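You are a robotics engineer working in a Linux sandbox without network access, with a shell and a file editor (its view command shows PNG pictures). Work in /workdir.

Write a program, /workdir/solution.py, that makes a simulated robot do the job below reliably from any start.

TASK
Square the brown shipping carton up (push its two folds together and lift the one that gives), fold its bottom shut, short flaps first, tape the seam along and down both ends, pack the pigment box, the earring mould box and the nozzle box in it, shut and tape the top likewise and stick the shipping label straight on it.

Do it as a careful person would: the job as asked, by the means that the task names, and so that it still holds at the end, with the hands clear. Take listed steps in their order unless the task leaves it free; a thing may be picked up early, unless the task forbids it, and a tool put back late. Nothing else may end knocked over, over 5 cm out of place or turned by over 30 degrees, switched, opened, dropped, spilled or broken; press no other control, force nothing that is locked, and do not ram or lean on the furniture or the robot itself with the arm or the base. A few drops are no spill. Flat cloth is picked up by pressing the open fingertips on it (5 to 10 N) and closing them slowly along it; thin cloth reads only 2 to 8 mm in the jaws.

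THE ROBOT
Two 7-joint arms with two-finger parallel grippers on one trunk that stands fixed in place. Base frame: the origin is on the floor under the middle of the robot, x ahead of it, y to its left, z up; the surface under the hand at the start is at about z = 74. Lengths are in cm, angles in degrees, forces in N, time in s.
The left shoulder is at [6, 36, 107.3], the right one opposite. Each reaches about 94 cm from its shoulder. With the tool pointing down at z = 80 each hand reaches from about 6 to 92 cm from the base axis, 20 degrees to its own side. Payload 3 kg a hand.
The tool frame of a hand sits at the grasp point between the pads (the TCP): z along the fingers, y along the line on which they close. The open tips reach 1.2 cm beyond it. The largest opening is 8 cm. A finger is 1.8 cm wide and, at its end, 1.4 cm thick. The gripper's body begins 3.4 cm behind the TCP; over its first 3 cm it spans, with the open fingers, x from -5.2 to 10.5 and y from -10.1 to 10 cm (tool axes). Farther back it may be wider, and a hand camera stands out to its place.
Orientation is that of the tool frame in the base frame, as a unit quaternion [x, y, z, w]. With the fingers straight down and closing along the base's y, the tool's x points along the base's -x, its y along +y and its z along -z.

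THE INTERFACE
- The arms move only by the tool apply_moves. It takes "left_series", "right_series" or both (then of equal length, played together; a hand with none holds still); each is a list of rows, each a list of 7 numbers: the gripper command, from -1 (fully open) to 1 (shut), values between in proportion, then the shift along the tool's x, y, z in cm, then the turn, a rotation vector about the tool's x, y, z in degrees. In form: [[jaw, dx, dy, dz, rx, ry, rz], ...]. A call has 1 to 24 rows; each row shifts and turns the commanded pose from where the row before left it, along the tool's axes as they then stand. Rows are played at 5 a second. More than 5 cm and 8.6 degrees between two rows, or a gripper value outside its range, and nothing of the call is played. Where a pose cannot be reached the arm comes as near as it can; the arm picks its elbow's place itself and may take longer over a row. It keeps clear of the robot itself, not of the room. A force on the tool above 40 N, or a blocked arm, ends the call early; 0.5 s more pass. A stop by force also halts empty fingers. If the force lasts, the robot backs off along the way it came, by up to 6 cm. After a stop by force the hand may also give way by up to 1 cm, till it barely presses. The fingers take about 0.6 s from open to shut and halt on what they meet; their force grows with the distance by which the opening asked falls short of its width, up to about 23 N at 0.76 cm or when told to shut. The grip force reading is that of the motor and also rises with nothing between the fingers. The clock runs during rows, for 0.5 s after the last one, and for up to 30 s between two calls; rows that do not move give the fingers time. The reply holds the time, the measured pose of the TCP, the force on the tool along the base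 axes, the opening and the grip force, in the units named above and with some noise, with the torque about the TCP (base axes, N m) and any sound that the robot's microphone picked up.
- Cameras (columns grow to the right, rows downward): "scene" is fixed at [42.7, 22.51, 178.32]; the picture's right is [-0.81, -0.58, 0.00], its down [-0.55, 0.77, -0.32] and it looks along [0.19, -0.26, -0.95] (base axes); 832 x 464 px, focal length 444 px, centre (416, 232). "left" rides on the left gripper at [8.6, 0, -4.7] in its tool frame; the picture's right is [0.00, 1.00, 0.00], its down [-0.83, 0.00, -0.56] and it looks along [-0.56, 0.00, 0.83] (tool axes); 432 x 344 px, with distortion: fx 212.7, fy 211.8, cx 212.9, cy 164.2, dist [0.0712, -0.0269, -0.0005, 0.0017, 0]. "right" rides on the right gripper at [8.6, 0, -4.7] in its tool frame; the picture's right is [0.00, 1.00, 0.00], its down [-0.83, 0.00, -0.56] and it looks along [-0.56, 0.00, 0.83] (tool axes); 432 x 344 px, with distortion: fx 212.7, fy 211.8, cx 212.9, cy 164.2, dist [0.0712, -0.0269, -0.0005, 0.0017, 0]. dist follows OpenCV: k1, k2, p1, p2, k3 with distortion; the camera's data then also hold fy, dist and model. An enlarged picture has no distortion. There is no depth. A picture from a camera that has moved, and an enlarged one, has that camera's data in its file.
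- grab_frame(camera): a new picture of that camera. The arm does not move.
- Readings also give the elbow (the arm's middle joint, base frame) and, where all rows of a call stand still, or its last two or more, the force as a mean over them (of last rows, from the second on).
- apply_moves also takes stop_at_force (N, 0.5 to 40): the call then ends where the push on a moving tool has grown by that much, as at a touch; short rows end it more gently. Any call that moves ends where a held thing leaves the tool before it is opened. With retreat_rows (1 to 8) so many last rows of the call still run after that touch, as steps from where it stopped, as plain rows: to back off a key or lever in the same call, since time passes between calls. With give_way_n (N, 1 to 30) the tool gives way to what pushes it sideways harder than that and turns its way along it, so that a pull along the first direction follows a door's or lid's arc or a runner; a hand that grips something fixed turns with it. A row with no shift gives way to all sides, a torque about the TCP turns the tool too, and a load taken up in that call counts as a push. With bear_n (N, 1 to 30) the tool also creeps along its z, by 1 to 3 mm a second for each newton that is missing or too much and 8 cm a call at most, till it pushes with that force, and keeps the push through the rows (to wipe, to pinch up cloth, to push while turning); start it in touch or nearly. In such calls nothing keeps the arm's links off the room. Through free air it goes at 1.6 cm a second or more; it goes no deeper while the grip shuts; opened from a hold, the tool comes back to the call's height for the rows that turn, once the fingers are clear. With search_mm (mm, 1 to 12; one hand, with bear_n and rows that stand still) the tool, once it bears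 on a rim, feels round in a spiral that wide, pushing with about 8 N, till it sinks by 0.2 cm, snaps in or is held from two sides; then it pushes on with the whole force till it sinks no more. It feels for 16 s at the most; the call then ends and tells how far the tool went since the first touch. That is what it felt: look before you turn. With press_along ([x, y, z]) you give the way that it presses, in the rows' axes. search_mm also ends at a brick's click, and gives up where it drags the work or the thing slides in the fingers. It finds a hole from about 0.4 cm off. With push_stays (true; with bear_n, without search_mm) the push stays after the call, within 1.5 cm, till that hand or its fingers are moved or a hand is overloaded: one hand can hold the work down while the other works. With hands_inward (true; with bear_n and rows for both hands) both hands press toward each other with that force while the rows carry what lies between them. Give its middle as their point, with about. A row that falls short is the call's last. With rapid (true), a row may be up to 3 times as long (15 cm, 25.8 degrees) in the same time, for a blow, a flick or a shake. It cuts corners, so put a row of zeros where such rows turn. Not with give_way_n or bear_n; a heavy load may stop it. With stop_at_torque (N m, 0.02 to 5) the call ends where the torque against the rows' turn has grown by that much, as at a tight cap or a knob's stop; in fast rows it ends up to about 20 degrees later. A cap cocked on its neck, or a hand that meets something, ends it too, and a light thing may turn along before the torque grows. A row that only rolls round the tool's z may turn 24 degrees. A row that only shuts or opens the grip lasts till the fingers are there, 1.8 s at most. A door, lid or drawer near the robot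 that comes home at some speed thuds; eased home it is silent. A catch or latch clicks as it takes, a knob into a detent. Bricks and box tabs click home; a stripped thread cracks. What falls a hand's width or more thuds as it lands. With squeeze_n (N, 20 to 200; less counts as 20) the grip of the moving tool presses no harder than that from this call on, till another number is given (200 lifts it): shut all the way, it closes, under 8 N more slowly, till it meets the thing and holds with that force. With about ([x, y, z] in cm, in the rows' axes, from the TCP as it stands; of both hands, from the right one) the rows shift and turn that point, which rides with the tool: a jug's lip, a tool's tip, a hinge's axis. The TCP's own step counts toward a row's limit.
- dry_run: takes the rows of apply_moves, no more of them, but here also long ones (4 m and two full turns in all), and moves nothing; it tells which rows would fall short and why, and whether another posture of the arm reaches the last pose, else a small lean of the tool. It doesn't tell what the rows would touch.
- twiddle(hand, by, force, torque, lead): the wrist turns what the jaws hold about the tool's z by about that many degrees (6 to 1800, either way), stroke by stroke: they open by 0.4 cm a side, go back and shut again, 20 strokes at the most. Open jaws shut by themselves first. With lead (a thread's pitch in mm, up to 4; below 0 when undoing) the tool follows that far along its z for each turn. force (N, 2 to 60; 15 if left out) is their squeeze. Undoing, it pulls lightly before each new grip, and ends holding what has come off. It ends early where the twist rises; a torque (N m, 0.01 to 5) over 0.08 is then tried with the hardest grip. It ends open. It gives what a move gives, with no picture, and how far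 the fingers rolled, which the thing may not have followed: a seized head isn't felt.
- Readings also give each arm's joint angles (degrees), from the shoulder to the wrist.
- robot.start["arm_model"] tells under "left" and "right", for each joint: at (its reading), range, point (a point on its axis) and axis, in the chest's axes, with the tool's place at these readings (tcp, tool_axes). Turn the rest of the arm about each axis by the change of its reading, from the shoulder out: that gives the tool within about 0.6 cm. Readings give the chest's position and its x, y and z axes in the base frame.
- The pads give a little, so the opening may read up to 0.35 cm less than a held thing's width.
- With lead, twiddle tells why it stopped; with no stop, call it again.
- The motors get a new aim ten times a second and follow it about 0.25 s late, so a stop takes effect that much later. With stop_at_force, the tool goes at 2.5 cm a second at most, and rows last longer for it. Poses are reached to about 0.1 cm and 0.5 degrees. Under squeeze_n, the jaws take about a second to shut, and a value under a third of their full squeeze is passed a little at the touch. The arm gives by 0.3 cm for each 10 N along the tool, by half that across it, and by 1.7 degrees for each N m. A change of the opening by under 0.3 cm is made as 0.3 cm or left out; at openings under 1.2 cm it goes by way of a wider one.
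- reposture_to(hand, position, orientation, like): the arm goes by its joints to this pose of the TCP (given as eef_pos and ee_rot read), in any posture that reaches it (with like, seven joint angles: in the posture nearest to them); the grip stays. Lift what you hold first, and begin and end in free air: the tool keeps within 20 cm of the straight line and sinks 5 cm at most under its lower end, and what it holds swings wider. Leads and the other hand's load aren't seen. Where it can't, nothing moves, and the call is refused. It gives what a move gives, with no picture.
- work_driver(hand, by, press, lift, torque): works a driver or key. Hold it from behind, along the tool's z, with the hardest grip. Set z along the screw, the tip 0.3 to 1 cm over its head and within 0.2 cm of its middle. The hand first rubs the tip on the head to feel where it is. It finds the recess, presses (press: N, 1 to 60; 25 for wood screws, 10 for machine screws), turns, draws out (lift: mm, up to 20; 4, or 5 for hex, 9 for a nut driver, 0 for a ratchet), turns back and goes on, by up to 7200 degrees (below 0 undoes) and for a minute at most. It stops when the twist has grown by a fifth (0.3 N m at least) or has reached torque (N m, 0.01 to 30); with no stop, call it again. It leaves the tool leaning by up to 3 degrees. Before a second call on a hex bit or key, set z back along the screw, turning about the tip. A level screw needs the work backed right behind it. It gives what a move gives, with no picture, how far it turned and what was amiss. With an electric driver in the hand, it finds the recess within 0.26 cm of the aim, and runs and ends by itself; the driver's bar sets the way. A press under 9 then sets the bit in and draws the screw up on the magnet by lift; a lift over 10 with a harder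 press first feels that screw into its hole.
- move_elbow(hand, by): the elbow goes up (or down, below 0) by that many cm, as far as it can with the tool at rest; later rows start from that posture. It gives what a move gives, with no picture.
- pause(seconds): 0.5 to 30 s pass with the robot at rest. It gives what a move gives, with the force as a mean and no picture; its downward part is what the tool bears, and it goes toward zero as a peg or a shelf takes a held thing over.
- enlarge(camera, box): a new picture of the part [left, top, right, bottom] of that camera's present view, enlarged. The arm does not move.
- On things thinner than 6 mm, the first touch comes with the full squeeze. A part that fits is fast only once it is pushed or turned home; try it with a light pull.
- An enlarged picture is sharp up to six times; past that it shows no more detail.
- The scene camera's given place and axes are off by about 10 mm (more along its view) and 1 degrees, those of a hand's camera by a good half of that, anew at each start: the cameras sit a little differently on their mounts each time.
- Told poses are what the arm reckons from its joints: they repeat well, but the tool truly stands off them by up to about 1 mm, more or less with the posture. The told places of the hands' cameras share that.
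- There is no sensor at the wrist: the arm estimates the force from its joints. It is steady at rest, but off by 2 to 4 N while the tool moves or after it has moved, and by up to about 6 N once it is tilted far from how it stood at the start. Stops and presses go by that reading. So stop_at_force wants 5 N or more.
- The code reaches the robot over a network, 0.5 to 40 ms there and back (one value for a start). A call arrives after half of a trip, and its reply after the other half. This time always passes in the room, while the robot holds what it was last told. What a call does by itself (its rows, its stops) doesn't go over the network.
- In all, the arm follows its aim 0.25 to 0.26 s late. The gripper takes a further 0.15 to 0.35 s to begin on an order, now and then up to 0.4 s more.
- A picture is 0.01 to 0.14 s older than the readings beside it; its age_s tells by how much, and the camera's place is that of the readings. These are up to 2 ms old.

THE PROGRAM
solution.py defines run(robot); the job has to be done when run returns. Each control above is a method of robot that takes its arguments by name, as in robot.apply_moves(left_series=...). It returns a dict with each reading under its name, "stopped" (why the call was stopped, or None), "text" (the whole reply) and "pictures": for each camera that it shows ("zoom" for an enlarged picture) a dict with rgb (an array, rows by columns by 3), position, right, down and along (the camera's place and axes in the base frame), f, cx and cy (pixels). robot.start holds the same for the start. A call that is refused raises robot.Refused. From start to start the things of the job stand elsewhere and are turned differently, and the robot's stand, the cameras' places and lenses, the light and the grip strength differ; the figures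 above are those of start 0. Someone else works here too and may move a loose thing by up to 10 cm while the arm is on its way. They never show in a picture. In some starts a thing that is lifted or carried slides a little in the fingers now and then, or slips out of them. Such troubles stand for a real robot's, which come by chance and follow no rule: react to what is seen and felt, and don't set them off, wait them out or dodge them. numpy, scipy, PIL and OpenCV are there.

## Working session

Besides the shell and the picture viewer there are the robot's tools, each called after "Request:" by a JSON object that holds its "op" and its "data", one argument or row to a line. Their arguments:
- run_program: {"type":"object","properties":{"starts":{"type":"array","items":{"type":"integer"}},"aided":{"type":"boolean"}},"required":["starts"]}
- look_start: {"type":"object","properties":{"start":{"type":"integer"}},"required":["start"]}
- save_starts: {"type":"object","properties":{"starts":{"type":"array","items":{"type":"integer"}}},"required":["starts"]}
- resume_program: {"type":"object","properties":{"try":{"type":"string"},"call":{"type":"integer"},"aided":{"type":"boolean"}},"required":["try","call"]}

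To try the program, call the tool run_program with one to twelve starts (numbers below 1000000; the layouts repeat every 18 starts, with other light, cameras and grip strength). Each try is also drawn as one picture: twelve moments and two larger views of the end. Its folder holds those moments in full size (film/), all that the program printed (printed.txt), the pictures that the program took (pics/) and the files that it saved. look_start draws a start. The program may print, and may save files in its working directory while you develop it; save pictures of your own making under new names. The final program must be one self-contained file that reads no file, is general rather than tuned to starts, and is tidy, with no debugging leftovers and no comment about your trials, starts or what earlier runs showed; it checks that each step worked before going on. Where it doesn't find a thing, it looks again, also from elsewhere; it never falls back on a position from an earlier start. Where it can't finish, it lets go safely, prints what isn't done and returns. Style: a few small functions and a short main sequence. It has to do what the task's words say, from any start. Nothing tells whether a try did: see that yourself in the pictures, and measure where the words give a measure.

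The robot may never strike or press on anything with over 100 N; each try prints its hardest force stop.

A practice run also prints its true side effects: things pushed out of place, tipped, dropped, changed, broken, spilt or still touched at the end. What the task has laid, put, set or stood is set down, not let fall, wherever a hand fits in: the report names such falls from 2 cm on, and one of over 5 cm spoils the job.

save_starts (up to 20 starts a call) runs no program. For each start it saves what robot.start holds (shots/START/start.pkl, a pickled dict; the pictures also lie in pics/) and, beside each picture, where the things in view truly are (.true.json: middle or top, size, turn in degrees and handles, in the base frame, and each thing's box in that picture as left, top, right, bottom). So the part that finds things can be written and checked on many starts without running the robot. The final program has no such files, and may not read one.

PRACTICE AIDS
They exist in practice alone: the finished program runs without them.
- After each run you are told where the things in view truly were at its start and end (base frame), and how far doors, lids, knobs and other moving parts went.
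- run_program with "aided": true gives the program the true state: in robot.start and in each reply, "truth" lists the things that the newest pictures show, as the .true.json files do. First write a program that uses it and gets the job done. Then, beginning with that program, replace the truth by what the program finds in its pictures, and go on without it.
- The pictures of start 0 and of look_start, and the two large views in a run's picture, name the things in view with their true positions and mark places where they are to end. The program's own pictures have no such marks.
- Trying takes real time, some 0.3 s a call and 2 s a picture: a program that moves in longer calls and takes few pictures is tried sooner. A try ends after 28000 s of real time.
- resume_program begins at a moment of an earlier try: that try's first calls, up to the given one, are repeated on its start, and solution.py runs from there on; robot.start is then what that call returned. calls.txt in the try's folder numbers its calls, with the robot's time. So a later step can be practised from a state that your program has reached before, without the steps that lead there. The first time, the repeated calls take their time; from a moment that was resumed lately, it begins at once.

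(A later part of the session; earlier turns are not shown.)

View /workdir/pics/m0.png

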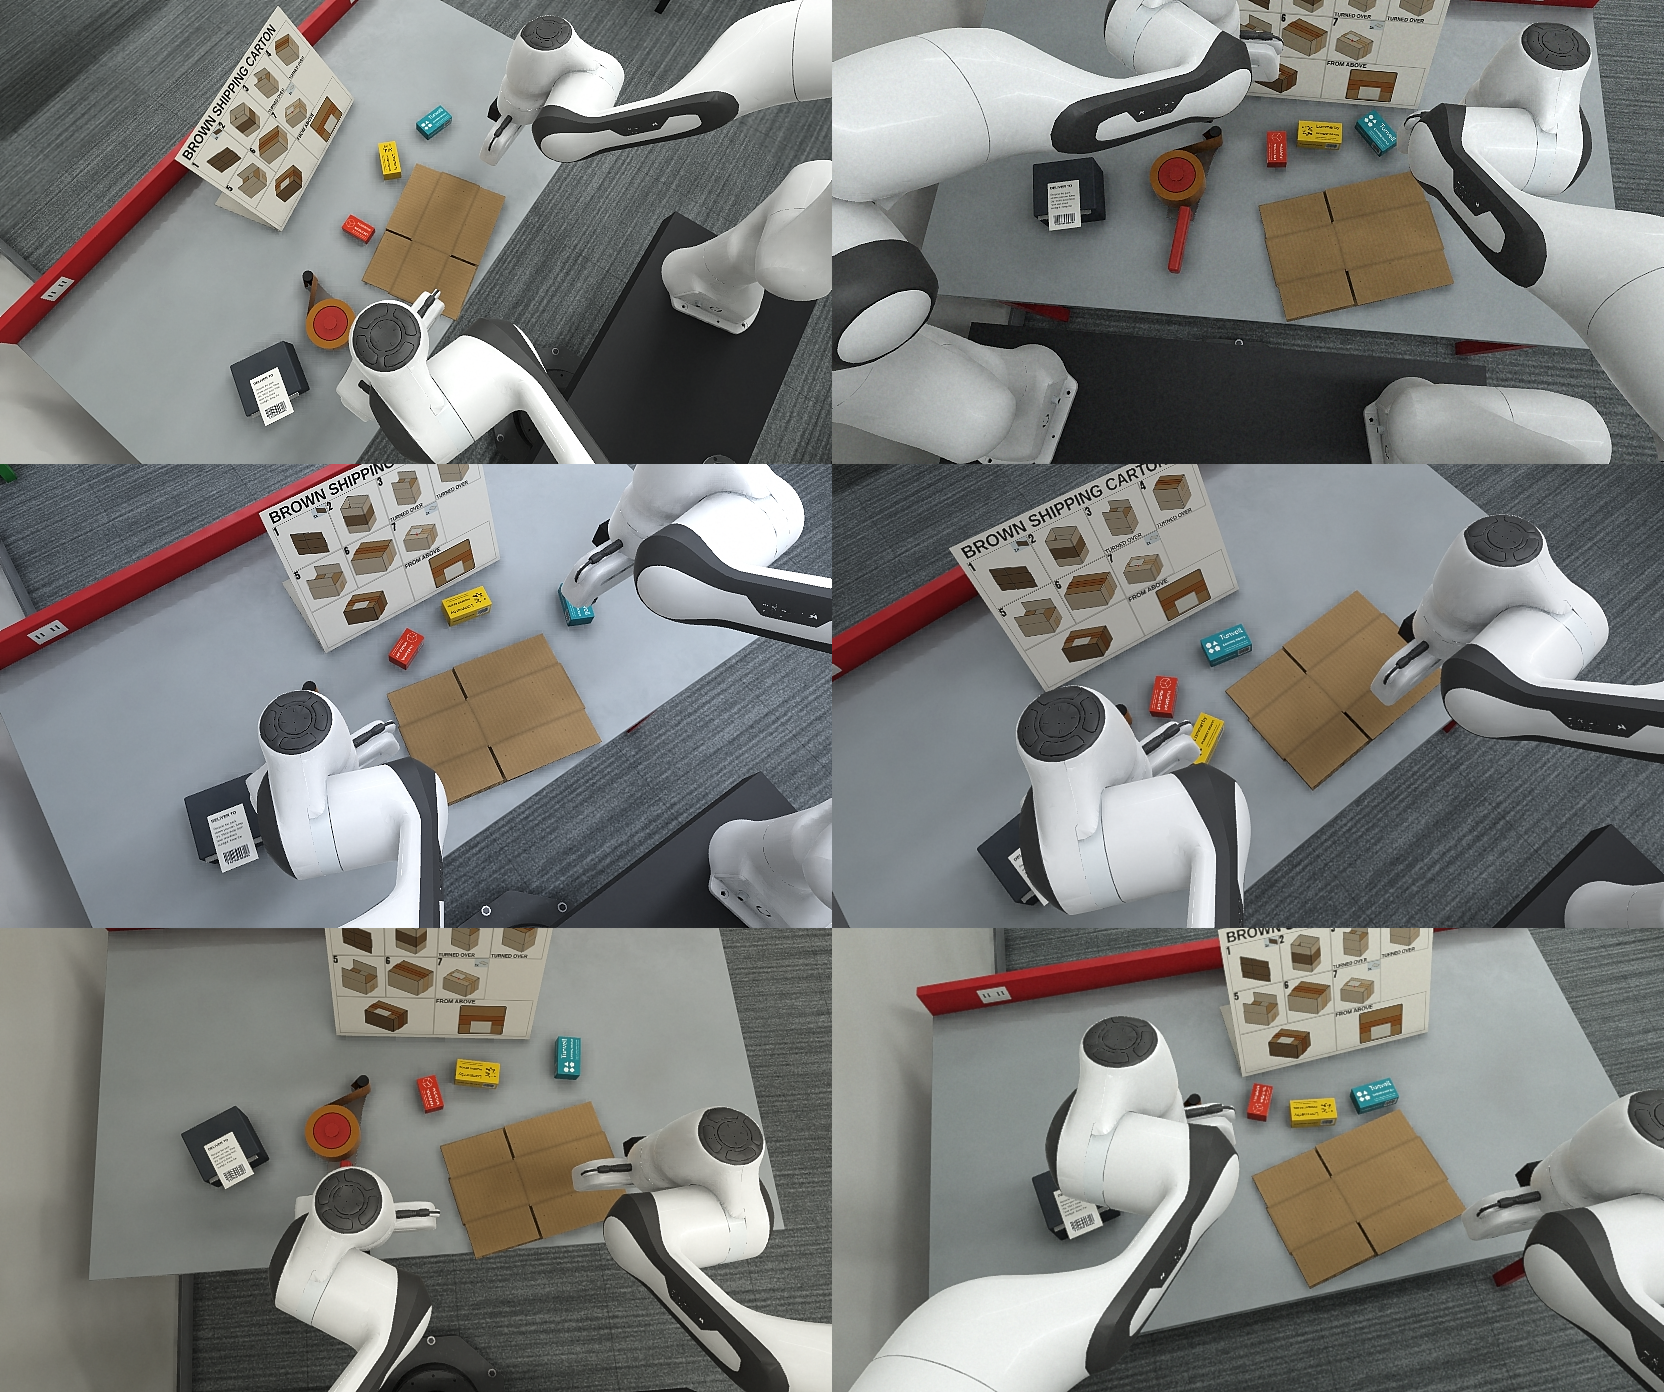

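```bash
cd /workdir; cat > solution.py <<'EOF'
import numpy as np, os, sys
from PIL import Image
def run(robot):
    print(os.getcwd(), os.listdir('.'), sys.version)
    print([m for m in dir(robot) if not m.startswith('_')])
    print(robot.start.get('truth'))
    r = robot.reposture_to(hand='left', position=[35,55,115], orientation=[0,1,0,0])
    print(r['text'])
    r = robot.reposture_to(hand='right', position=[35,-55,115], orientation=[0,1,0,0])
    print(r['text'])
    r = robot.grab_frame(camera='scene')
    print(r.keys()); print(r['text'])
    for b in ([170,0,360,235],[190,130,290,220],[220,50,330,150],[270,70,360,170],[280,260,380,440],[220,330,320,430],[350,150,520,330]):
        r = robot.enlarge(camera='scene', box=b)
        print({k:(v if k!='rgb' else v.shape) for k,v in r['pictures']['zoom'].items()})
EOF
```

```text
(no output)
```

Request:
{"op": "run_program", "data": {
  "starts": [0],
  "aided": true
}}

```text
start 0: the program ran to its end; ended at 4 s after 10 calls; force stops 0; side effects: none; picture: runs/002_start0/film.png
truly, at the start (base frame, cm): brown shipping carton middle [59.3, -1.7, 74.2], turned -77.0 degrees; pigment box middle [82.2, -18.5, 75.7], turned 136.0 degrees; brown shipping carton inside top [55.0, -2.7, 81.3], turned -77.0 degrees; earring mould box middle [79.6, -34.5, 75.5], turned -104.0 degrees; nozzle box middle [77.2, 0.9, 75.4], turned -175.0 degrees; shipping label middle [67.2, 40.7, 81.5], turned -118.0 degrees; brown shipping carton back bottom flap middle [54.0, -17.3, 75.1], turned to 0.0 degrees (shut 90.0, open 0.0); brown shipping carton back wall middle [62.4, -15.4, 75.1], turned to 178.0 degrees (shut 90.0, open 0.0); brown shipping carton back top flap middle [70.8, -13.5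, 75.1], turned to 0.0 degrees (shut 90.0, open 0.0); red tape gun middle [63.8, 21.2, 76.9], turned 4.0 degrees; brown shipping carton front bottom flap middle [50.9, -3.6, 74.2], turned to 0.0 degrees (shut 90.0, open 0.0); brown shipping carton left bottom flap middle [50.6, -0.6, 74.8], turned to 0.0 degrees (shut 90.0, open 0.0); brown shipping carton left wall middle [58.7, 1.2, 74.8], turned to 2.0 degrees (shut 90.0, open 0.0); brown shipping carton left top flap middle [66.7, 3.0, 74.8], turned to 0.0 degrees (shut 90.0, open 0.0); brown shipping carton front top flap middle [67.8, 0.2, 74.2], turned to 0.0 degrees (shut 90.0, open 0.0); label feeder middle [70.3, 39.0, 77.7], turned -118.0 degrees
truly, at the end (base frame, cm): brown shipping carton middle [59.3, -1.7, 74.2], turned -77.0 degrees; pigment box middle [82.2, -18.5, 75.7], turned 136.0 degrees; brown shipping carton inside top [55.0, -2.7, 81.3], turned -77.0 degrees; earring mould box middle [79.6, -34.5, 75.5], turned -104.0 degrees; nozzle box middle [77.2, 0.9, 75.4], turned -175.0 degrees; shipping label middle [67.2, 40.7, 81.5], turned -118.0 degrees
truly, parts that move: brown shipping carton back bottom flap turns from 90 (shut) to 0 (open) degrees: 0 at the start, 0 to 0 on the way, 0 at the end; brown shipping carton back wall turns from 90 (shut) to 0 (open) degrees: 178 at the start, 178 to 178 on the way, 178 at the end; brown shipping carton back top flap turns from 90 (shut) to 0 (open) degrees: 0 at the start, 0 to 0 on the way, 0 at the end; brown shipping carton front bottom flap turns from 90 (shut) to 0 (open) degrees: 0 at the start, 0 to 0 on the way, 0 at the end; brown shipping carton left bottom flap turns from 90 (shut) to 0 (open) degrees: 0 at the start, 0 to 0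 on the way, 0 at the end; brown shipping carton left wall turns from 90 (shut) to 0 (open) degrees: 2 at the start, 2 to 2 on the way, 2 at the end; brown shipping carton left top flap turns from 90 (shut) to 0 (open) degrees: 0 at the start, 0 to 0 on the way, 0 at the end; brown shipping carton front top flap turns from 90 (shut) to 0 (open) degrees: 0 at the start, 0 to 0 on the way, 0 at the end
e: [0.6, 0.1, -2.5]
left_wrist_torque: [-0.01, -0.11, 0.01]
left_finger_gap: 7.99
left_gripper_force: 0.0
left_joint angles: [1.4, -44.1, -26.5, 142.2, -18.6, 79.4, -14.7]
left_elbow: [-10.6, 40.1, 135.1]
right_eef_pos: [34.93, -54.97, 114.98]
right_ee_rot: [0.001, 1.0, -0.001, 0.003]
right_ft_force: [2.2, 2.0, 0.3]
right_wrist_torque: [-0.17, 0.28, -0.05]
right_finger_gap: 7.99
right_gripper_force: 0.1
right_joint angles: [-27.7, -39.3, -4.4, 143.3, -2.9, 75.6, -30.4]
right_elbow: [-6.4, -30.2, 137.0]
chest position: [-0.03, 0.01, 107.29]
chest axes: [[1.0, -0.0002, 0.0001], [0.0002, 1.0, -0.0001], [-0.0001, 0.0001, 1.0]]
dict_keys(['stopped', 'text', 'taken', 'truth', 'pictures'])
taken
{'position': array([ 42.7 ,  22.51, 178.32]), 'right': array([-0.8111, -0.585 ,  0.    ]), 'down': array([-0.5547,  0.7691, -0.3174]), 'along': array([ 0.1857, -0.2574, -0.9483]), 'f': 876.6, 'cx': 714.1, 'cy': 458.1, 'age_s': 0.022, 'rgb': (464, 832, 3)}
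{'position': array([ 42.7 ,  22.51, 178.32]), 'right': array([-0.8111, -0.585 ,  0.    ]), 'down': array([-0.5547,  0.7691, -0.3174]), 'along': array([ 0.1857, -0.2574, -0.9483]), 'f': 2288.8, 'cx': 1323.4, 'cy': 525.9, 'age_s': 0.042, 'rgb': (464, 832, 3)}
{'position': array([ 42.7 ,  22.51, 178.32]), 'right': array([-0.8111, -0.585 ,  0.    ]), 'down': array([-0.5547,  0.7691, -0.3174]), 'along': array([ 0.1857, -0.2574, -0.9483]), 'f': 2059.9, 'cx': 1070.2, 'cy': 844.5, 'age_s': 0.029, 'rgb': (464, 832, 3)}
{'position': array([ 42.7 ,  22.51, 178.32]), 'right': array([-0.8111, -0.585 ,  0.    ]), 'down': array([-0.5547,  0.7691, -0.3174]), 'along': array([ 0.1857, -0.2574, -0.9483]), 'f': 2059.9, 'cx': 884.6, 'cy': 751.7, 'age_s': 0.049, 'rgb': (464, 832, 3)}
{'position': array([ 42.7 ,  22.51, 178.32]), 'right': array([-0.8111, -0.585 ,  0.    ]), 'down': array([-0.5547,  0.7691, -0.3174]), 'along': array([ 0.1857, -0.2574, -0.9483]), 'f': 1144.4, 'cx': 637.7, 'cy': -72.2, 'age_s': 0.035, 'rgb': (464, 832, 3)}
{'position': array([ 42.7 ,  22.51, 178.32]), 'right': array([-0.8111, -0.585 ,  0.    ]), 'down': array([-0.5547,  0.7691, -0.3174]), 'along': array([ 0.1857, -0.2574, -0.9483]), 'f': 2059.9, 'cx': 1093.4, 'cy': -454.7, 'age_s': 0.022, 'rgb': (464, 832, 3)}
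{'position': array([ 42.7 ,  22.51, 178.32]), 'right': array([-0.8111, -0.585 ,  0.    ]), 'down': array([-0.5547,  0.7691, -0.3174]), 'along': array([ 0.1857, -0.2574, -0.9483]), 'f': 1144.4, 'cx': 367.0, 'cy': 211.4, 'age_s': 0.042, 'rgb': (464, 832, 3)}
```

```bash
cd /workdir; ls -R runs | head -60; head -c 1200 runs/002_start0/printed.txt; cat runs/002_start0/calls.txt
```

```text
runs:
002_start0

runs/002_start0:
calls.txt
film
film.png
pics
printed.txt
solution.py

runs/002_start0/film:
00_0s.png
01_0s.png
02_0s.png
03_4s.png
04_4s.png
05_4s.png
06_4s.png
07_4s.png
08_4s.png
09_4s.png
10_4s.png
11_4s.png

runs/002_start0/pics:
000_left.json
000_left.png
000_right.json
000_right.png
000_scene.json
000_scene.png
003_scene.json
003_scene.png
004_zoom.json
004_zoom.png
005_zoom.json
005_zoom.png
006_zoom.json
006_zoom.png
007_zoom.json
007_zoom.png
008_zoom.json
008_zoom.png
009_zoom.json
009_zoom.png
010_zoom.json
010_zoom.png
/workdir/runs/002_start0 ['.link', 'solution.py', 'printed.txt', 'pics'] 3.13.15 (main, Aug  5 2026, 12:25:43) [GCC 15.3.0]
['Refused', 'start']
[{'name': 'brown shipping carton', 'centre': [59.3, -1.7, 74.2], 'size': [20.0, 10.1, 0.4], 'yaw': -77.0, 'tilt': 0, 'foot_top_z': [74.0, 74.3]}, {'name': 'pigment box', 'centre': [82.2, -18.5, 75.7], 'size': [9.0, 4.5, 3.5], 'yaw': 136.0, 'tilt': 0, 'foot_top_z': [74.0, 77.5]}, {'name': 'brown shipping carton inside', 'top': [55.0, -2.7, 81.3], 'size': [18.8, 12.8], 'yaw': -77.0}, {'name': 'earring mould box', 'centre': [79.6, -34.5, 75.5], 'size': [8.5, 4.8, 3.0], 'yaw': -104.0, 'tilt': 0, 'foot_top_z': [74.0, 77.0]}, {'name': 'nozzle box', 'centre': [77.2, 0.9, 75.4], 'size': [7.0, 4.0, 2.8], 'yaw': -175.0, 'tilt': 0, 'foot_top_z': [74.0, 76.8]}, {'name': 'shipping label', 'centre': [67.2, 40.7,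 81.5], 'size': [6.0, 9.5, 0.0], 'yaw': -118.0, 'tilt': 0, 'foot_top_z': [81.4, 81.6]}, {'name': 'brown shipping carton back bottom flap', 'centre': [54.0, -17.3, 75.1], 'handles': [[52.0, -21.0, 75.1]], 'moves': 'turns', 'axis': [0.22, -0.98, 0.0], 'pivot': [57.5, -16.5, 75.1], 'now': 0.0, 'shut_open': [90.0, 0.0]}, {'name': 'brown shipping cart1 2.4 s reposture_to
2 4.3 s reposture_to
3 4.3 s grab_frame
4 4.3 s enlarge
5 4.3 s enlarge
6 4.3 s enlarge
7 4.4 s enlarge
8 4.4 s enlarge
9 4.4 s enlarge
10 4.4 s enlarge
```

View /workdir/runs/002_start0/pics/005_zoom.png

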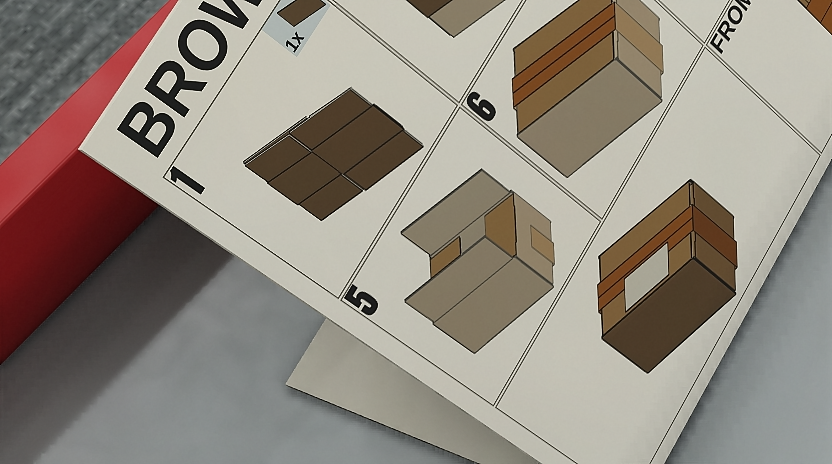

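View /workdir/runs/002_start0/pics/006_zoom.png

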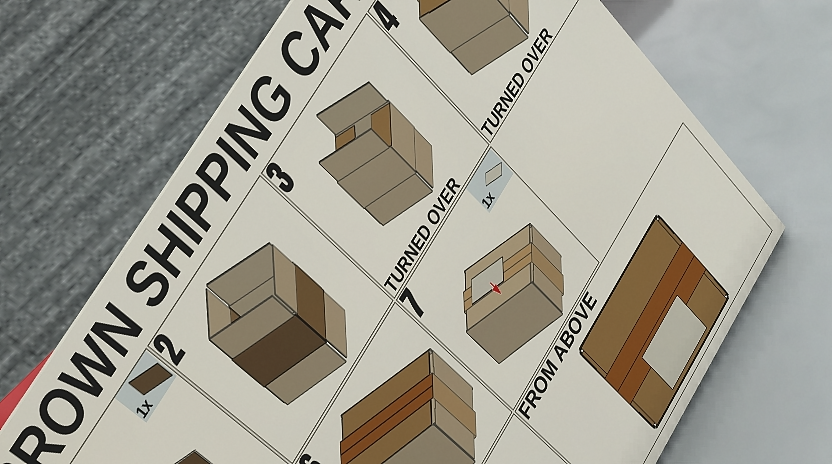

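View /workdir/runs/002_start0/pics/008_zoom.png

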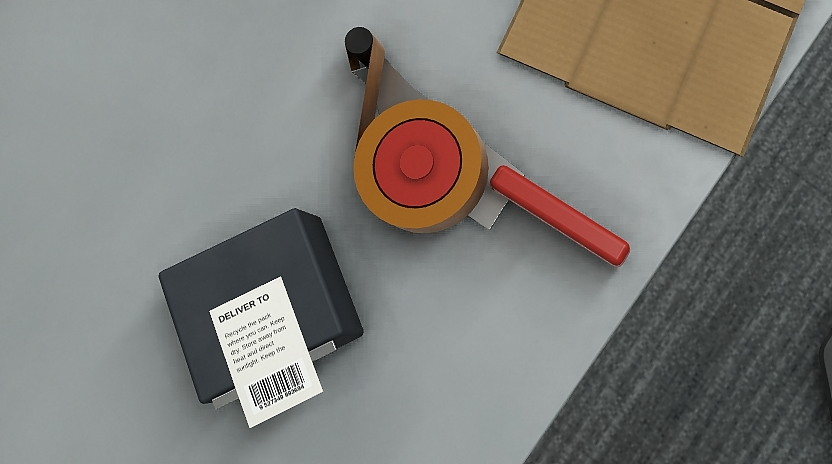

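View /workdir/runs/002_start0/pics/010_zoom.png

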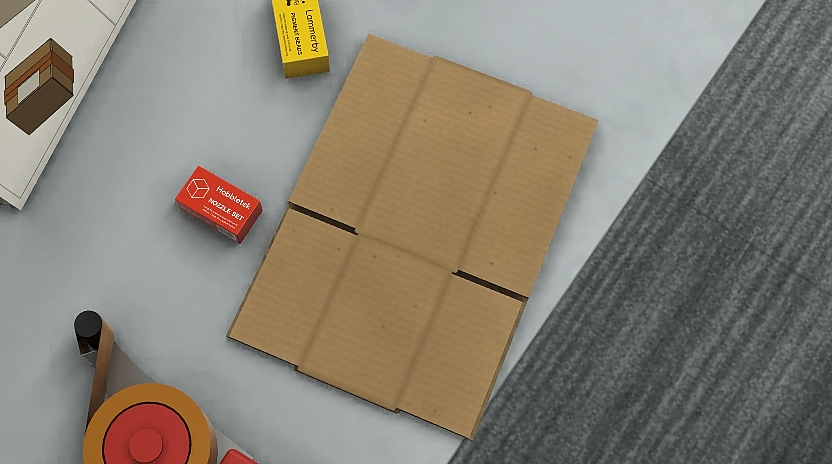

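```bash
mkdir -p /workdir/dev; cd /workdir/dev; cat > lib.py <<'EOF'
import numpy as np, cv2
from scipy.spatial.transform import Rotation as Rot
np.set_printoptions(precision=2, suppress=True, linewidth=160)
TABLE = 74.0
X, Y, Z = np.eye(3)
def unit(v):
    v = np.asarray(v, float); return v / np.linalg.norm(v)
def turn(axis, deg):
    return Rot.from_rotvec(unit(axis) * np.radians(deg)).as_matrix()
def frame(z, y=None, x=None):
    z = unit(z)
    if y is not None:
        x = unit(np.cross(y, z))
    else:
        x = unit(np.asarray(x, float) - z * np.dot(x, z))
    return np.column_stack([x, np.cross(z, x), z])
def heading(deg):
    return np.array([np.cos(np.radians(deg)), np.sin(np.radians(deg)), 0.0])
DOWN = frame(-Z, y=Y)
CAM_AT = np.array([8.6, 0, -4.7]); CAM_AXES = np.column_stack([[0, 1, 0], [-.8282, 0, -.5605], [-.5605, 0, .8282]])

class Bot:
    def __init__(s, robot):
        s.r = robot; s.last = robot.start; s.aim = {}; s.jaw = {}; s.truth = {}
        s.note(robot.start)
        for h in ('left', 'right'):
            s.aim[h] = s.pose(h)
            s.jaw[h] = -1.0 if s.last[h + '_finger_gap'] > 7.5 else 1.0
    def note(s, r):
        if 'left_eef_pos' in r: s.last = r
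        for t in r.get('truth') or []: s.truth[t['name'].replace('brown shipping ', '')] = t
        return r
    def pose(s, h):
        return np.array(s.last[h + '_eef_pos'], float), Rot.from_quat(s.last[h + '_ee_rot']).as_matrix()
    def force(s, h): return np.array(s.last[h + '_ft_force'])
    def gap(s, h): return s.last[h + '_finger_gap']
    def joints(s, h): return np.array(s.last[h + '_joint angles'])
    def goto(s, h, p, R, like=None):
        kw = {} if like is None else dict(like=[float(a) for a in like])
        r = s.note(s.r.reposture_to(hand=h, position=[float(a) for a in p], orientation=[float(a) for a in Rot.from_matrix(R).as_quat()], **kw))
        s.aim[h] = s.pose(h); return r
    def play(s, poses, hold=0, **kw):
        """poses: hand -> list of (p, R, jaw), one per row"""
        n = max(len(v) for v in poses.values())
        poses = {h: list(v) + [v[-1]] * (n - len(v) + hold) for h, v in poses.items()}
        n += hold
        for i in range(0, n, 24):
            args = {}
            for h, seq in poses.items():
                p, R = s.base(h); rows = []
                for q, Q, jaw in seq[i:i + 24]:
                    rows.append([float(jaw), *map(float, R.T @ (q - p)), *map(float, Rot.from_matrix(R.T @ Q).as_rotvec(degrees=True))])
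                    p, R = q, Q
                args[h + '_series'] = rows; s.aim[h] = (p, R); s.jaw[h] = jaw
            r = s.note(s.r.apply_moves(**args, **kw))
            if r['stopped']:
                print('  stopped:', r['stopped'])
                for h in poses: s.aim[h] = s.pose(h)
                return r
        return r
    def base(s, h): return s.aim[h]
    def move(s, step=4.0, deg=7.5, hold=0, left=None, right=None, **kw):
        """left/right: list of waypoints (p, R[, jaw]); waypoints of the two hands are played in step"""
        ways = {h: (w if isinstance(w, list) else [w]) for h, w in (('left', left), ('right', right)) if w is not None}
        cur = {h: (*s.base(h), s.jaw[h]) for h in ways}; out = {h: [] for h in ways}
        for k in range(max(len(w) for w in ways.values())):
            tgt = {}
            for h, w in ways.items():
                t = w[min(k, len(w) - 1)]
                tgt[h] = (cur[h][0] if t[0] is None else np.asarray(t[0], float), cur[h][1] if t[1] is None else t[1], t[2] if len(t) > 2 else cur[h][2])
            rv = {h: Rot.from_matrix(cur[h][1].T @ tgt[h][1]).as_rotvec() for h in ways}
            n = max(1, *(int(np.ceil(max(np.linalg.norm(tgt[h][0] - cur[h][0]) / step, np.degrees(np.linalg.norm(rv[h])) / deg) - 1e-6)) for h in ways))
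            for h in ways:
                for i in range(1, n + 1):
                    out[h].append((cur[h][0] + (tgt[h][0] - cur[h][0]) * i / n, cur[h][1] @ Rot.from_rotvec(rv[h] * i / n).as_matrix(), tgt[h][2]))
            cur = tgt
        return s.play(out, hold=hold, **kw)
    def grip(s, h, jaw, rows=4, **kw):
        return s.play({h: [(*s.base(h), jaw)] * rows}, **kw)
    def shot(s, cam='scene'):
        return s.note(s.r.grab_frame(camera=cam))['pictures'][cam]
    def zoom(s, cam, box):
        return s.note(s.r.enlarge(camera=cam, box=[int(round(b)) for b in box]))['pictures']['zoom']
    def show(s, tag='', hands=('left', 'right')):
        print(tag, 't', s.last['time_s'], *[f"| {h[0]} p {s.pose(h)[0]} err {s.pose(h)[0]-s.aim[h][0]} {np.degrees(Rot.from_matrix(s.pose(h)[1].T@s.aim[h][1]).magnitude()):.1f}deg F {s.force(h)} gap {s.gap(h)}" for h in hands])

def project(pic, P):
    d = np.asarray(P, float) - pic['position']
    x, y = d @ pic['right'] / (d @ pic['along']), d @ pic['down'] / (d @ pic['along'])
    if 'dist' in pic:
        k1, k2, p1, p2, k3 = pic['dist']; r2 = x * x + y * y; g = 1 + k1 * r2 + k2 * r2 ** 2 + k3 * r2 ** 3
        x, y = x * g + 2 * p1 * x * y + p2 * (r2 + 2 * x * x), y * g + p1 * (r2 + 2 * y * y) + 2 * p2 * x * y
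    return np.stack([x * pic['f'] + pic['cx'], y * pic.get('fy', pic['f']) + pic['cy']], -1)
def view_pose(target, along, dist, right):
    along = unit(along); right = unit(np.asarray(right, float) - along * np.dot(right, along))
    R = np.column_stack([right, np.cross(along, right), along]) @ CAM_AXES.T
    R = Rot.from_matrix(R).as_matrix()
    return np.asarray(target, float) - along * dist - R @ CAM_AT, R
def jaw_for(gap): return float(np.clip(1 - gap / 4.0, -1, 1))
EOF
cat > mk.sh <<'EOF'
#!/bin/bash
# usage: mk.sh file...   builds /workdir/solution.py from lib.py and the given files
cd /workdir/dev; cat lib.py "$@" > ../solution.py; python3 -m py_compile ../solution.py && echo built
EOF
chmod +x mk.sh
cat > e1.py <<'EOF'
def run(robot):
    b = Bot(robot)
    g = np.array(b.truth['red tape gun']['centre']); yaw = b.truth['red tape gun']['yaw']
    a = heading(yaw); c = heading(yaw + 90)
    b.goto('right', [35,-55,115], DOWN)
    nose = g + 13*a - 4.5*c
    for tgt, al, d, rt in [(g, -Z, 32, Y), (nose, -Z, 24, Y), (nose, -Z-0.9*c, 24, -X), (nose, -Z+0.9*c, 24, X), (nose, -Z-0.45*a, 26, Y), (nose, -Z+0.9*a, 26, Y)]:
        p, R = view_pose(tgt, al, d, rt)
        try:
            b.goto('left', b.pose('left')[0]*[1,1,0]+[0,0,106], b.pose('left')[1])
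            b.goto('left', p*[1,1,0]+[0,0,106], R)
            b.move(left=(p, R))
        except robot.Refused as e:
            print('refused', e); continue
        b.show('look', ['left']); print(b.joints('left'), list(b.last.get('pictures', {})))
        b.shot('left')
        b.zoom('left', [213-70, 164-56, 213+70, 164+56] if d < 30 else [213-140,164-112,213+140,164+112])
EOF
./mk.sh e1.py
```

```text
built
```

Request:
{"op": "run_program", "data": {
  "starts": [0],
  "aided": true
}}

```text
start 0: the program ran to its end; ended at 19 s after 22 calls; force stops 0; side effects: none; picture: runs/003_start0/film.png
truly, at the start (base frame, cm): brown shipping carton middle [59.3, -1.7, 74.2], turned -77.0 degrees; pigment box middle [82.2, -18.5, 75.7], turned 136.0 degrees; brown shipping carton inside top [55.0, -2.7, 81.3], turned -77.0 degrees; earring mould box middle [79.6, -34.5, 75.5], turned -104.0 degrees; nozzle box middle [77.2, 0.9, 75.4], turned -175.0 degrees; shipping label middle [67.2, 40.7, 81.5], turned -118.0 degrees; brown shipping carton back bottom flap middle [54.0, -17.3, 75.1], turned to 0.0 degrees (shut 90.0, open 0.0); brown shipping carton back wall middle [62.4, -15.4, 75.1], turned to 178.0 degrees (shut 90.0, open 0.0); brown shipping carton back top flap middle [70.8, -13.5, 75.1], turned to 0.0 degrees (shut 90.0, open 0.0); red tape gun middle [63.8, 21.2, 76.9], turned 4.0 degrees; brown shipping carton front bottom flap middle [50.9, -3.6, 74.2], turned to 0.0 degrees (shut 90.0, open 0.0); brown shipping carton left bottom flap middle [50.6, -0.6, 74.8], turned to 0.0 degrees (shut 90.0, open 0.0); brown shipping carton left wall middle [58.7, 1.2, 74.8], turned to 2.0 degrees (shut 90.0, open 0.0); brown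 shipping carton left top flap middle [66.7, 3.0, 74.8], turned to 0.0 degrees (shut 90.0, open 0.0); brown shipping carton front top flap middle [67.8, 0.2, 74.2], turned to 0.0 degrees (shut 90.0, open 0.0); label feeder middle [70.3, 39.0, 77.7], turned -118.0 degrees
truly, at the end (base frame, cm): brown shipping carton middle [59.3, -1.7, 74.2], turned -77.0 degrees; pigment box middle [82.2, -18.5, 75.7], turned 136.0 degrees; brown shipping carton inside top [55.0, -2.7, 81.3], turned -77.0 degrees; earring mould box middle [79.6, -34.5, 75.5], turned -104.0 degrees; nozzle box middle [77.2, 0.9, 75.4], turned -175.0 degrees; shipping label middle [67.2, 40.7, 81.5], turned -118.0 degrees; red tape gun middle [63.8, 21.2, 76.9], turned 4.0 degrees; brown shipping carton left top flap middle [66.7, 3.0, 74.8], turned to 0.0 degrees (shut 90.0, open 0.0); brown shipping carton front top flap middle [67.8, 0.2, 74.2], turned to 0.0 degrees (shut 90.0, open 0.0); brown shipping carton left wall middle [58.7, 1.2, 74.8], turned to 2.0 degrees (shut 90.0, open 0.0); label feeder middle [70.3, 39.0, 77.7], turned -118.0 degrees; brown shipping carton left bottom flap middle [50.6, -0.6, 74.8], turned to 0.0 degrees (shut 90.0, open 0.0); brown shipping carton front bottom flap middle [50.9, -3.6, 74.2], turned to 0.0 degrees (shut 90.0, open 0.0); brown shipping carton back top flap middle [70.8, -13.5, 75.1], turned to 0.0 degrees (shut 90.0, open 0.0); brown shipping carton back wall middle [62.4, -15.4, 75.1], turned to 178.0 degrees (shut 90.0, open 0.0); brown shipping carton back bottom flap middle [54.0, -17.3, 75.1], turned to 0.0 degrees (shut 90.0, open 0.0)
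truly, parts that move: brown shipping carton back bottom flap turns from 90 (shut) to 0 (open) degrees: 0 at the start, 0 to 0 on the way, 0 at the end; brown shipping carton back wall turns from 90 (shut) to 0 (open) degrees: 178 at the start, 178 to 178 on the way, 178 at the end; brown shipping carton back top flap turns from 90 (shut) to 0 (open) degrees: 0 at the start, 0 to 0 on the way, 0 at the end; brown shipping carton front bottom flap turns from 90 (shut) to 0 (open) degrees: 0 at the start, 0 to 0 on the way, 0 at the end; brown shipping carton left bottom flap turns from 90 (shut) to 0 (open) degrees: 0 at the start, 0 to 0 on the way, 0 at the end; brown shipping carton left wall turns from 90 (shut) to 0 (open) degrees: 2 at the start, 2 to 2 on the way, 2 at the end; brown shipping carton left top flap turns from 90 (shut) to 0 (open) degrees: 0 at the start, 0 to 0 on the way, 0 at the end; brown shipping carton front top flap turns from 90 (shut) to 0 (open) degrees: 0 at the start, 0 to 0 on the way, 0 at the end
look t 7.0 | l p [ 68.27  21.2  100.17] err [-0.02  0.   -0.02] 0.2deg F [-0.8  2.   0.2] gap 7.99
[  8.6  47.    4.3  56.3   4.2 110.1  12.6] []
refused it found no way there; nothing moved
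look t 12.7 | l p [76.5  31.33 85.48] err [0.13 0.17 0.22] 0.5deg F [4.5 4.3 5.7] gap 7.99
[-33.7  63.6  32.3  76.7  47.1  72.6  50.6] []
refused it found no way there; nothing moved
refused it found no way there; nothing moved
look t 19.1 | l p [68.85 16.74 92.75] err [-0.04 -0.07  0.  ] 0.3deg F [ 0.8 -0.4 -1.5] gap 7.99
[ -7.3  27.9  27.2 107.2 -24.7  43.   35.6] []
```

```bash
cd /workdir/dev; cat > mont.py <<'EOF'
import sys, glob, cv2, numpy as np
# usage: mont.py out cols width files...
out, cols, w = sys.argv[1], int(sys.argv[2]), int(sys.argv[3]); ims = []
for f in sys.argv[4:]:
    im = cv2.imread(f); im = cv2.resize(im, (w, int(im.shape[0] * w / im.shape[1])), interpolation=cv2.INTER_AREA if w < im.shape[1] else cv2.INTER_CUBIC)
    cv2.putText(im, f.split('/')[-1][:-4], (4, 14), 0, 0.5, (255, 0, 255), 1); ims.append(im)
rows = []
for i in range(0, len(ims), cols):
    r = ims[i:i + cols]; h = max(a.shape[0] for a in r); row = np.zeros((h, w * cols, 3), np.uint8)
    for j, a in enumerate(r): row[:a.shape[0], j * w:(j + 1) * w] = a
    rows.append(row)
cv2.imwrite('/workdir/pics/' + out + '.png', np.vstack(rows))
EOF
ls ../runs/003_start0/pics/*.png; python3 mont.py m 3 520 $(ls ../runs/003_start0/pics/*.png | tail -6)
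```

```text
../runs/003_start0/pics/000_left.png
../runs/003_start0/pics/000_right.png
../runs/003_start0/pics/000_scene.png
../runs/003_start0/pics/006_left.png
../runs/003_start0/pics/007_zoom.png
../runs/003_start0/pics/014_left.png
../runs/003_start0/pics/015_zoom.png
../runs/003_start0/pics/024_left.png
../runs/003_start0/pics/025_zoom.png
```

View /workdir/pics/m.png

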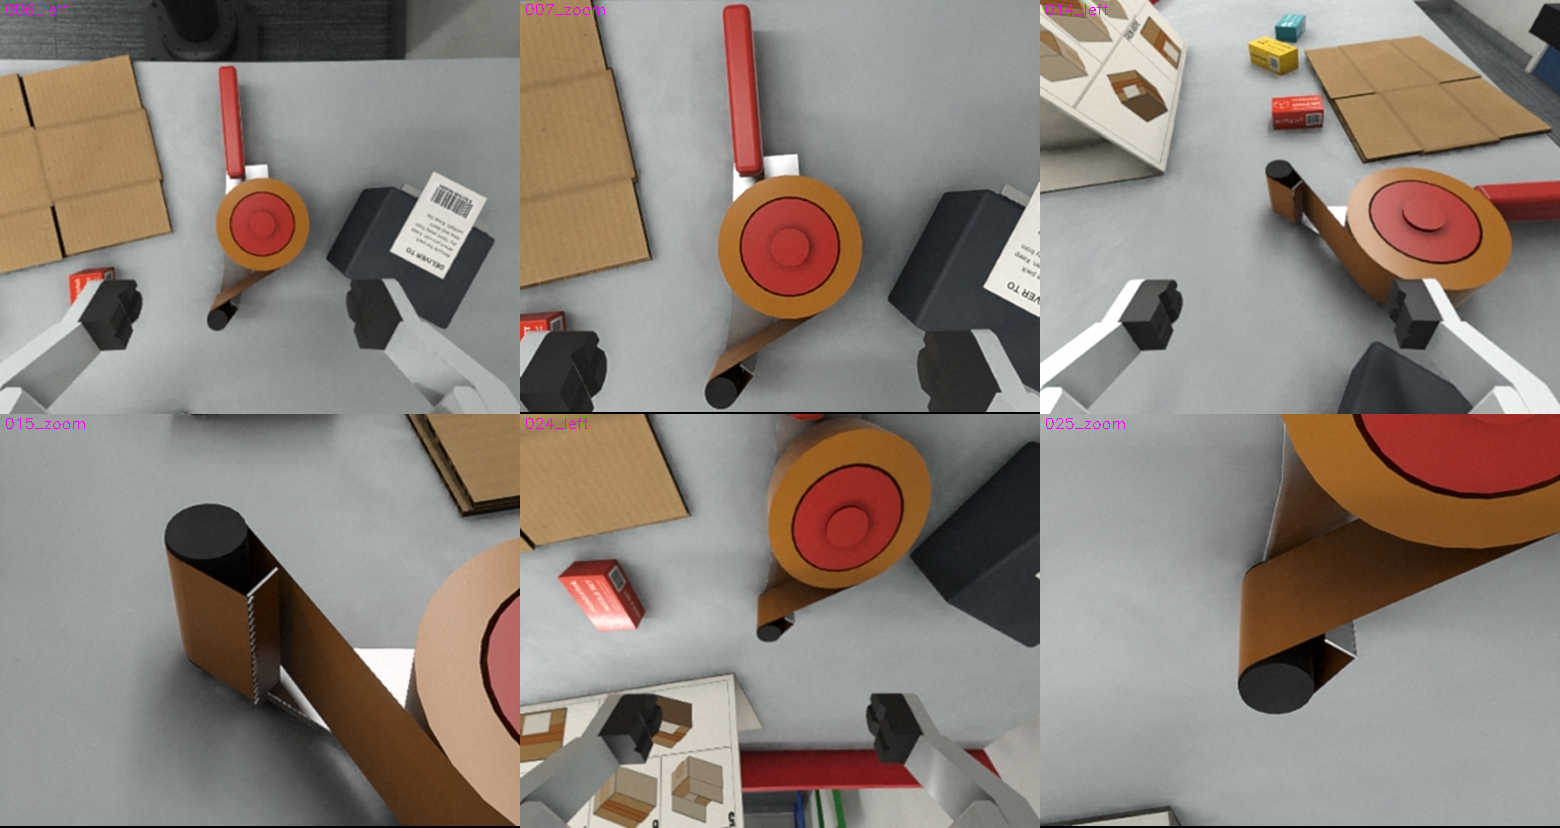

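```bash
cd /workdir/dev; cat > kin.py <<'EOF'
import pickle, numpy as np
from scipy.spatial.transform import Rotation as Rot
_s = pickle.load(open('/workdir/shots/0/start.pkl', 'rb'))
class Arm:
    def __init__(s, model, chest):
        s.at = np.array(model['at']); s.lim = np.array(model['range']); s.pt = np.array(model['point']) + chest
        s.ax = np.array(model['axis']); s.ax /= np.linalg.norm(s.ax, axis=1)[:, None]
        s.tcp = np.array(model['tcp']) + chest; s.R = Rot.from_matrix(np.array(model['tool_axes']).T).as_matrix()
        s.K = [np.array([[0, -a[2], a[1]], [a[2], 0, -a[0]], [-a[1], a[0], 0]]) for a in s.ax]; s.K2 = [k @ k for k in s.K]
    def fk(s, q):
        R, t = np.eye(3), np.zeros(3); pts, axs = [], []
        for i, d in enumerate(np.radians(q - s.at)):
            pts.append(R @ s.pt[i] + t); axs.append(R @ s.ax[i])
            Q = np.eye(3) + np.sin(d) * s.K[i] + (1 - np.cos(d)) * s.K2[i]
            t = t + R @ (s.pt[i] - Q @ s.pt[i]); R = R @ Q
        return R @ s.tcp + t, R @ s.R, np.array(pts), np.array(axs)
    def ik(s, p, R, q, iters=60, centre=0.05):
        q = np.array(q, float); mid = s.lim.mean(1); half = (s.lim[:, 1] - s.lim[:, 0]) / 2
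        for it in range(iters):
            a, A, pts, axs = s.fk(q)
            e = np.r_[(p - a) / 30, Rot.from_matrix(R @ A.T).as_rotvec()]
            if np.linalg.norm(e) < 1e-3 and it > 3: break
            J = np.vstack([np.cross(axs, a - pts).T / 30, axs.T])
            Ji = J.T @ np.linalg.inv(J @ J.T + 1e-3 * np.eye(6))
            n = (q - mid) / half
            dq = Ji @ e + (np.eye(7) - Ji @ J) @ (-centre * n ** 5 * 4)
            q = np.clip(q + np.degrees(dq * min(1, 0.4 / np.abs(dq).max())), s.lim[:, 0] + 1, s.lim[:, 1] - 1)
        return q, np.linalg.norm(e)
    def margin(s, q): return np.minimum(q - s.lim[:, 0], s.lim[:, 1] - q).min()
ARM = {h: Arm(_s['arm_model'][h], np.array(_s['chest position'])) for h in ('left', 'right')}
EOF
cat > e2.py <<'EOF'
def run(robot):
    b = Bot(robot)
    P = np.array([52, 14, 100.])
    p, R = view_pose(P + [0,0,8], Y, 36, X)
    b.goto('left', P, DOWN)
    b.goto('right', p, R)
    b.shot('right'); b.zoom('right', [213-100, 164-90, 213+100, 164+70])
    b.move(left=(P, turn(Z,-90)@DOWN)); b.zoom('right', [213-120, 164-100, 213+120, 164+90])
    b.move(left=(P, frame(-Y, x=Z))); b.zoom('right', [213-120, 164-60, 213+120, 164+130])
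    b.move(left=(P, DOWN, 1), hold=3); b.zoom('right', [213-30, 164+10, 213+30, 164+60])
    b.move(left=(P, turn(Z,-90)@DOWN)); b.zoom('right', [213-30, 164+10, 213+30, 164+60])
    b.show()
    print(b.last['text']); print(b.last.keys())
EOF
./mk.sh e2.py
```

```text
built
```

Request:
{"op": "run_program", "data": {
  "starts": [0]
}}

```text
start 0: the program crashed; ended at 1 s after 2 calls; force stops 0; side effects: none; picture: runs/004_start0/film.png
truly, at the start (base frame, cm): brown shipping carton middle [59.3, -1.7, 74.2], turned -77.0 degrees; pigment box middle [82.2, -18.5, 75.7], turned 136.0 degrees; brown shipping carton inside top [55.0, -2.7, 81.3], turned -77.0 degrees; earring mould box middle [79.6, -34.5, 75.5], turned -104.0 degrees; nozzle box middle [77.2, 0.9, 75.4], turned -175.0 degrees; shipping label middle [67.2, 40.7, 81.5], turned -118.0 degrees; brown shipping carton back bottom flap middle [54.0, -17.3, 75.1], turned to 0.0 degrees (shut 90.0, open 0.0); brown shipping carton back wall middle [62.4, -15.4, 75.1], turned to 178.0 degrees (shut 90.0, open 0.0); brown shipping carton back top flap middle [70.8, -13.5, 75.1], turned to 0.0 degrees (shut 90.0, open 0.0); red tape gun middle [63.8, 21.2, 76.9], turned 4.0 degrees; brown shipping carton front bottom flap middle [50.9, -3.6, 74.2], turned to 0.0 degrees (shut 90.0, open 0.0); brown shipping carton left bottom flap middle [50.6, -0.6, 74.8], turned to 0.0 degrees (shut 90.0, open 0.0); brown shipping carton left wall middle [58.7, 1.2, 74.8], turned to 2.0 degrees (shut 90.0, open 0.0); brown shipping carton left top flap middle [66.7, 3.0, 74.8], turned to 0.0 degrees (shut 90.0, open 0.0); brown shipping carton front top flap middle [67.8, 0.2, 74.2],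 turned to 0.0 degrees (shut 90.0, open 0.0); label feeder middle [70.3, 39.0, 77.7], turned -118.0 degrees
truly, at the end (base frame, cm): brown shipping carton middle [59.3, -1.7, 74.2], turned -77.0 degrees; pigment box middle [82.2, -18.5, 75.7], turned 136.0 degrees; brown shipping carton inside top [55.0, -2.7, 81.3], turned -77.0 degrees; earring mould box middle [79.6, -34.5, 75.5], turned -104.0 degrees; nozzle box middle [77.2, 0.9, 75.4], turned -175.0 degrees; shipping label middle [67.2, 40.7, 81.5], turned -118.0 degrees; brown shipping carton back bottom flap middle [54.0, -17.3, 75.1], turned to 0.0 degrees (shut 90.0, open 0.0); brown shipping carton back wall middle [62.4, -15.4, 75.1], turned to 178.0 degrees (shut 90.0, open 0.0); red tape gun middle [63.8, 21.2, 76.9], turned 4.0 degrees; brown shipping carton left wall middle [58.7, 1.2, 74.8], turned to 2.0 degrees (shut 90.0, open 0.0); brown shipping carton left bottom flap middle [50.6, -0.6, 74.8], turned to 0.0 degrees (shut 90.0, open 0.0); brown shipping carton back top flap middle [70.8, -13.5, 75.1], turned to 0.0 degrees (shut 90.0, open 0.0); brown shipping carton left top flap middle [66.7, 3.0, 74.8], turned to 0.0 degrees (shut 90.0, open 0.0); brown shipping carton front bottom flap middle [50.9, -3.6, 74.2], turned to 0.0 degrees (shut 90.0, open 0.0); brown shipping carton front top flap middle [67.8, 0.2, 74.2], turned to 0.0 degrees (shut 90.0, open 0.0); label feeder middle [70.3, 39.0, 77.7], turned -118.0 degrees
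truly, parts that move: brown shipping carton back bottom flap turns from 90 (shut) to 0 (open) degrees: 0 at the start, 0 to 0 on the way, 0 at the end; brown shipping carton back wall turns from 90 (shut) to 0 (open) degrees: 178 at the start, 178 to 178 on the way, 178 at the end; brown shipping carton back top flap turns from 90 (shut) to 0 (open) degrees: 0 at the start, 0 to 0 on the way, 0 at the end; brown shipping carton front bottom flap turns from 90 (shut) to 0 (open) degrees: 0 at the start, 0 to 0 on the way, 0 at the end; brown shipping carton left bottom flap turns from 90 (shut) to 0 (open) degrees: 0 at the start, 0 to 0 on the way, 0 at the end; brown shipping carton left wall turns from 90 (shut) to 0 (open) degrees: 2 at the start, 2 to 2 on the way, 2 at the end; brown shipping carton left top flap turns from 90 (shut) to 0 (open) degrees: 0 at the start, 0 to 0 on the way, 0 at the end; brown shipping carton front top flap turns from 90 (shut) to 0 (open) degrees: 0 at the start, 0 to 0 on the way, 0 at the end
Traceback (most recent call last):
  File "solution.py", line 105, in run
    b.goto('right', p, R)
    ~~~~~~^^^^^^^^^^^^^^^
  File "solution.py", line 40, in goto
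    r = s.note(s.r.reposture_to(hand=h, position=[float(a) for a in p], orientation=[float(a) for a in Rot.from_matrix(R).as_quat()], **kw))
               ~~~~~~~~~~~~~~~~^^^^^^^^^^^^^^^^^^^^^^^^^^^^^^^^^^^^^^^^^^^^^^^^^^^^^^^^^^^^^^^^^^^^^^^^^^^^^^^^^^^^^^^^^^^^^^^^^^^^^^^^^^^^
Refused: it found no way there; nothing moved
```

```bash
cd /workdir/dev; python3 mont.py m 3 560 $(ls ../runs/004_start0/pics/*.png | tail -6)
```

```text
(no output)
```

View /workdir/pics/m.png

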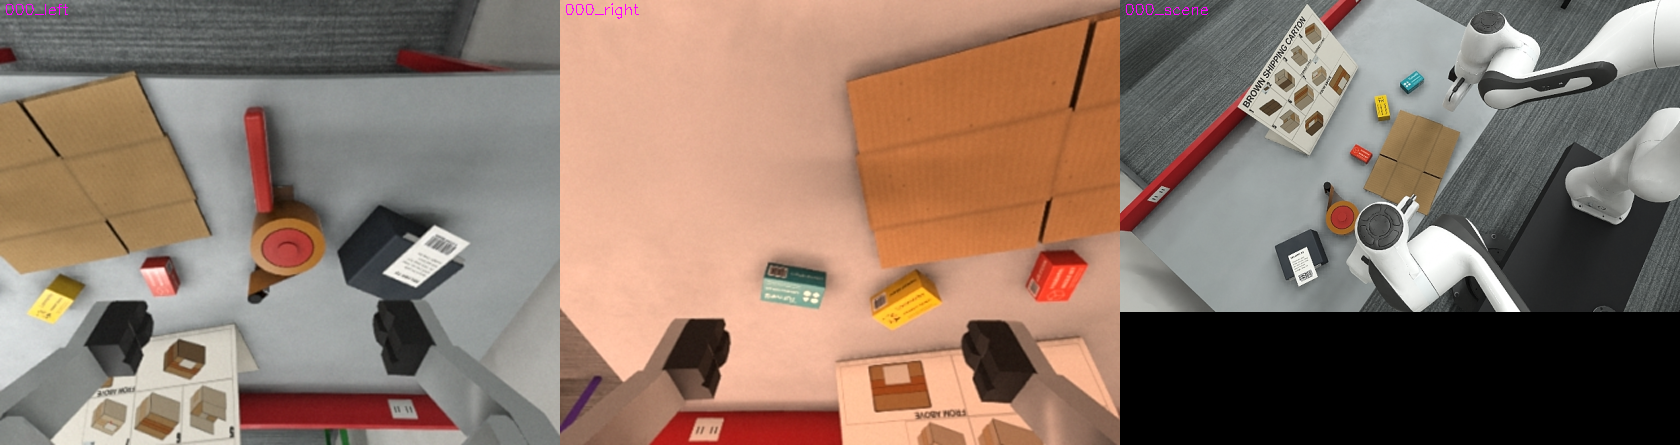

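```bash
cd /workdir/dev; sed -i 's/Y, 36, X)/Y, 36, -X)/' e2.py; ./mk.sh e2.py; python3 -c "
from lib import *; from kin import *
p,R=view_pose([52,14,108.],Y,36,-X); print(p,R); print(ARM['right'].ik(p,R,ARM['right'].at))"
```

```text
built
[ 52.   -13.29 112.49] [[ 0.   -1.    0.  ]
 [-0.56  0.    0.83]
 [-0.83 -0.   -0.56]]
(array([  26.62,  -12.4 ,  -14.41,  133.76,   61.72,   61.97, -111.  ]), np.float64(5.184504061742686e-05))
```

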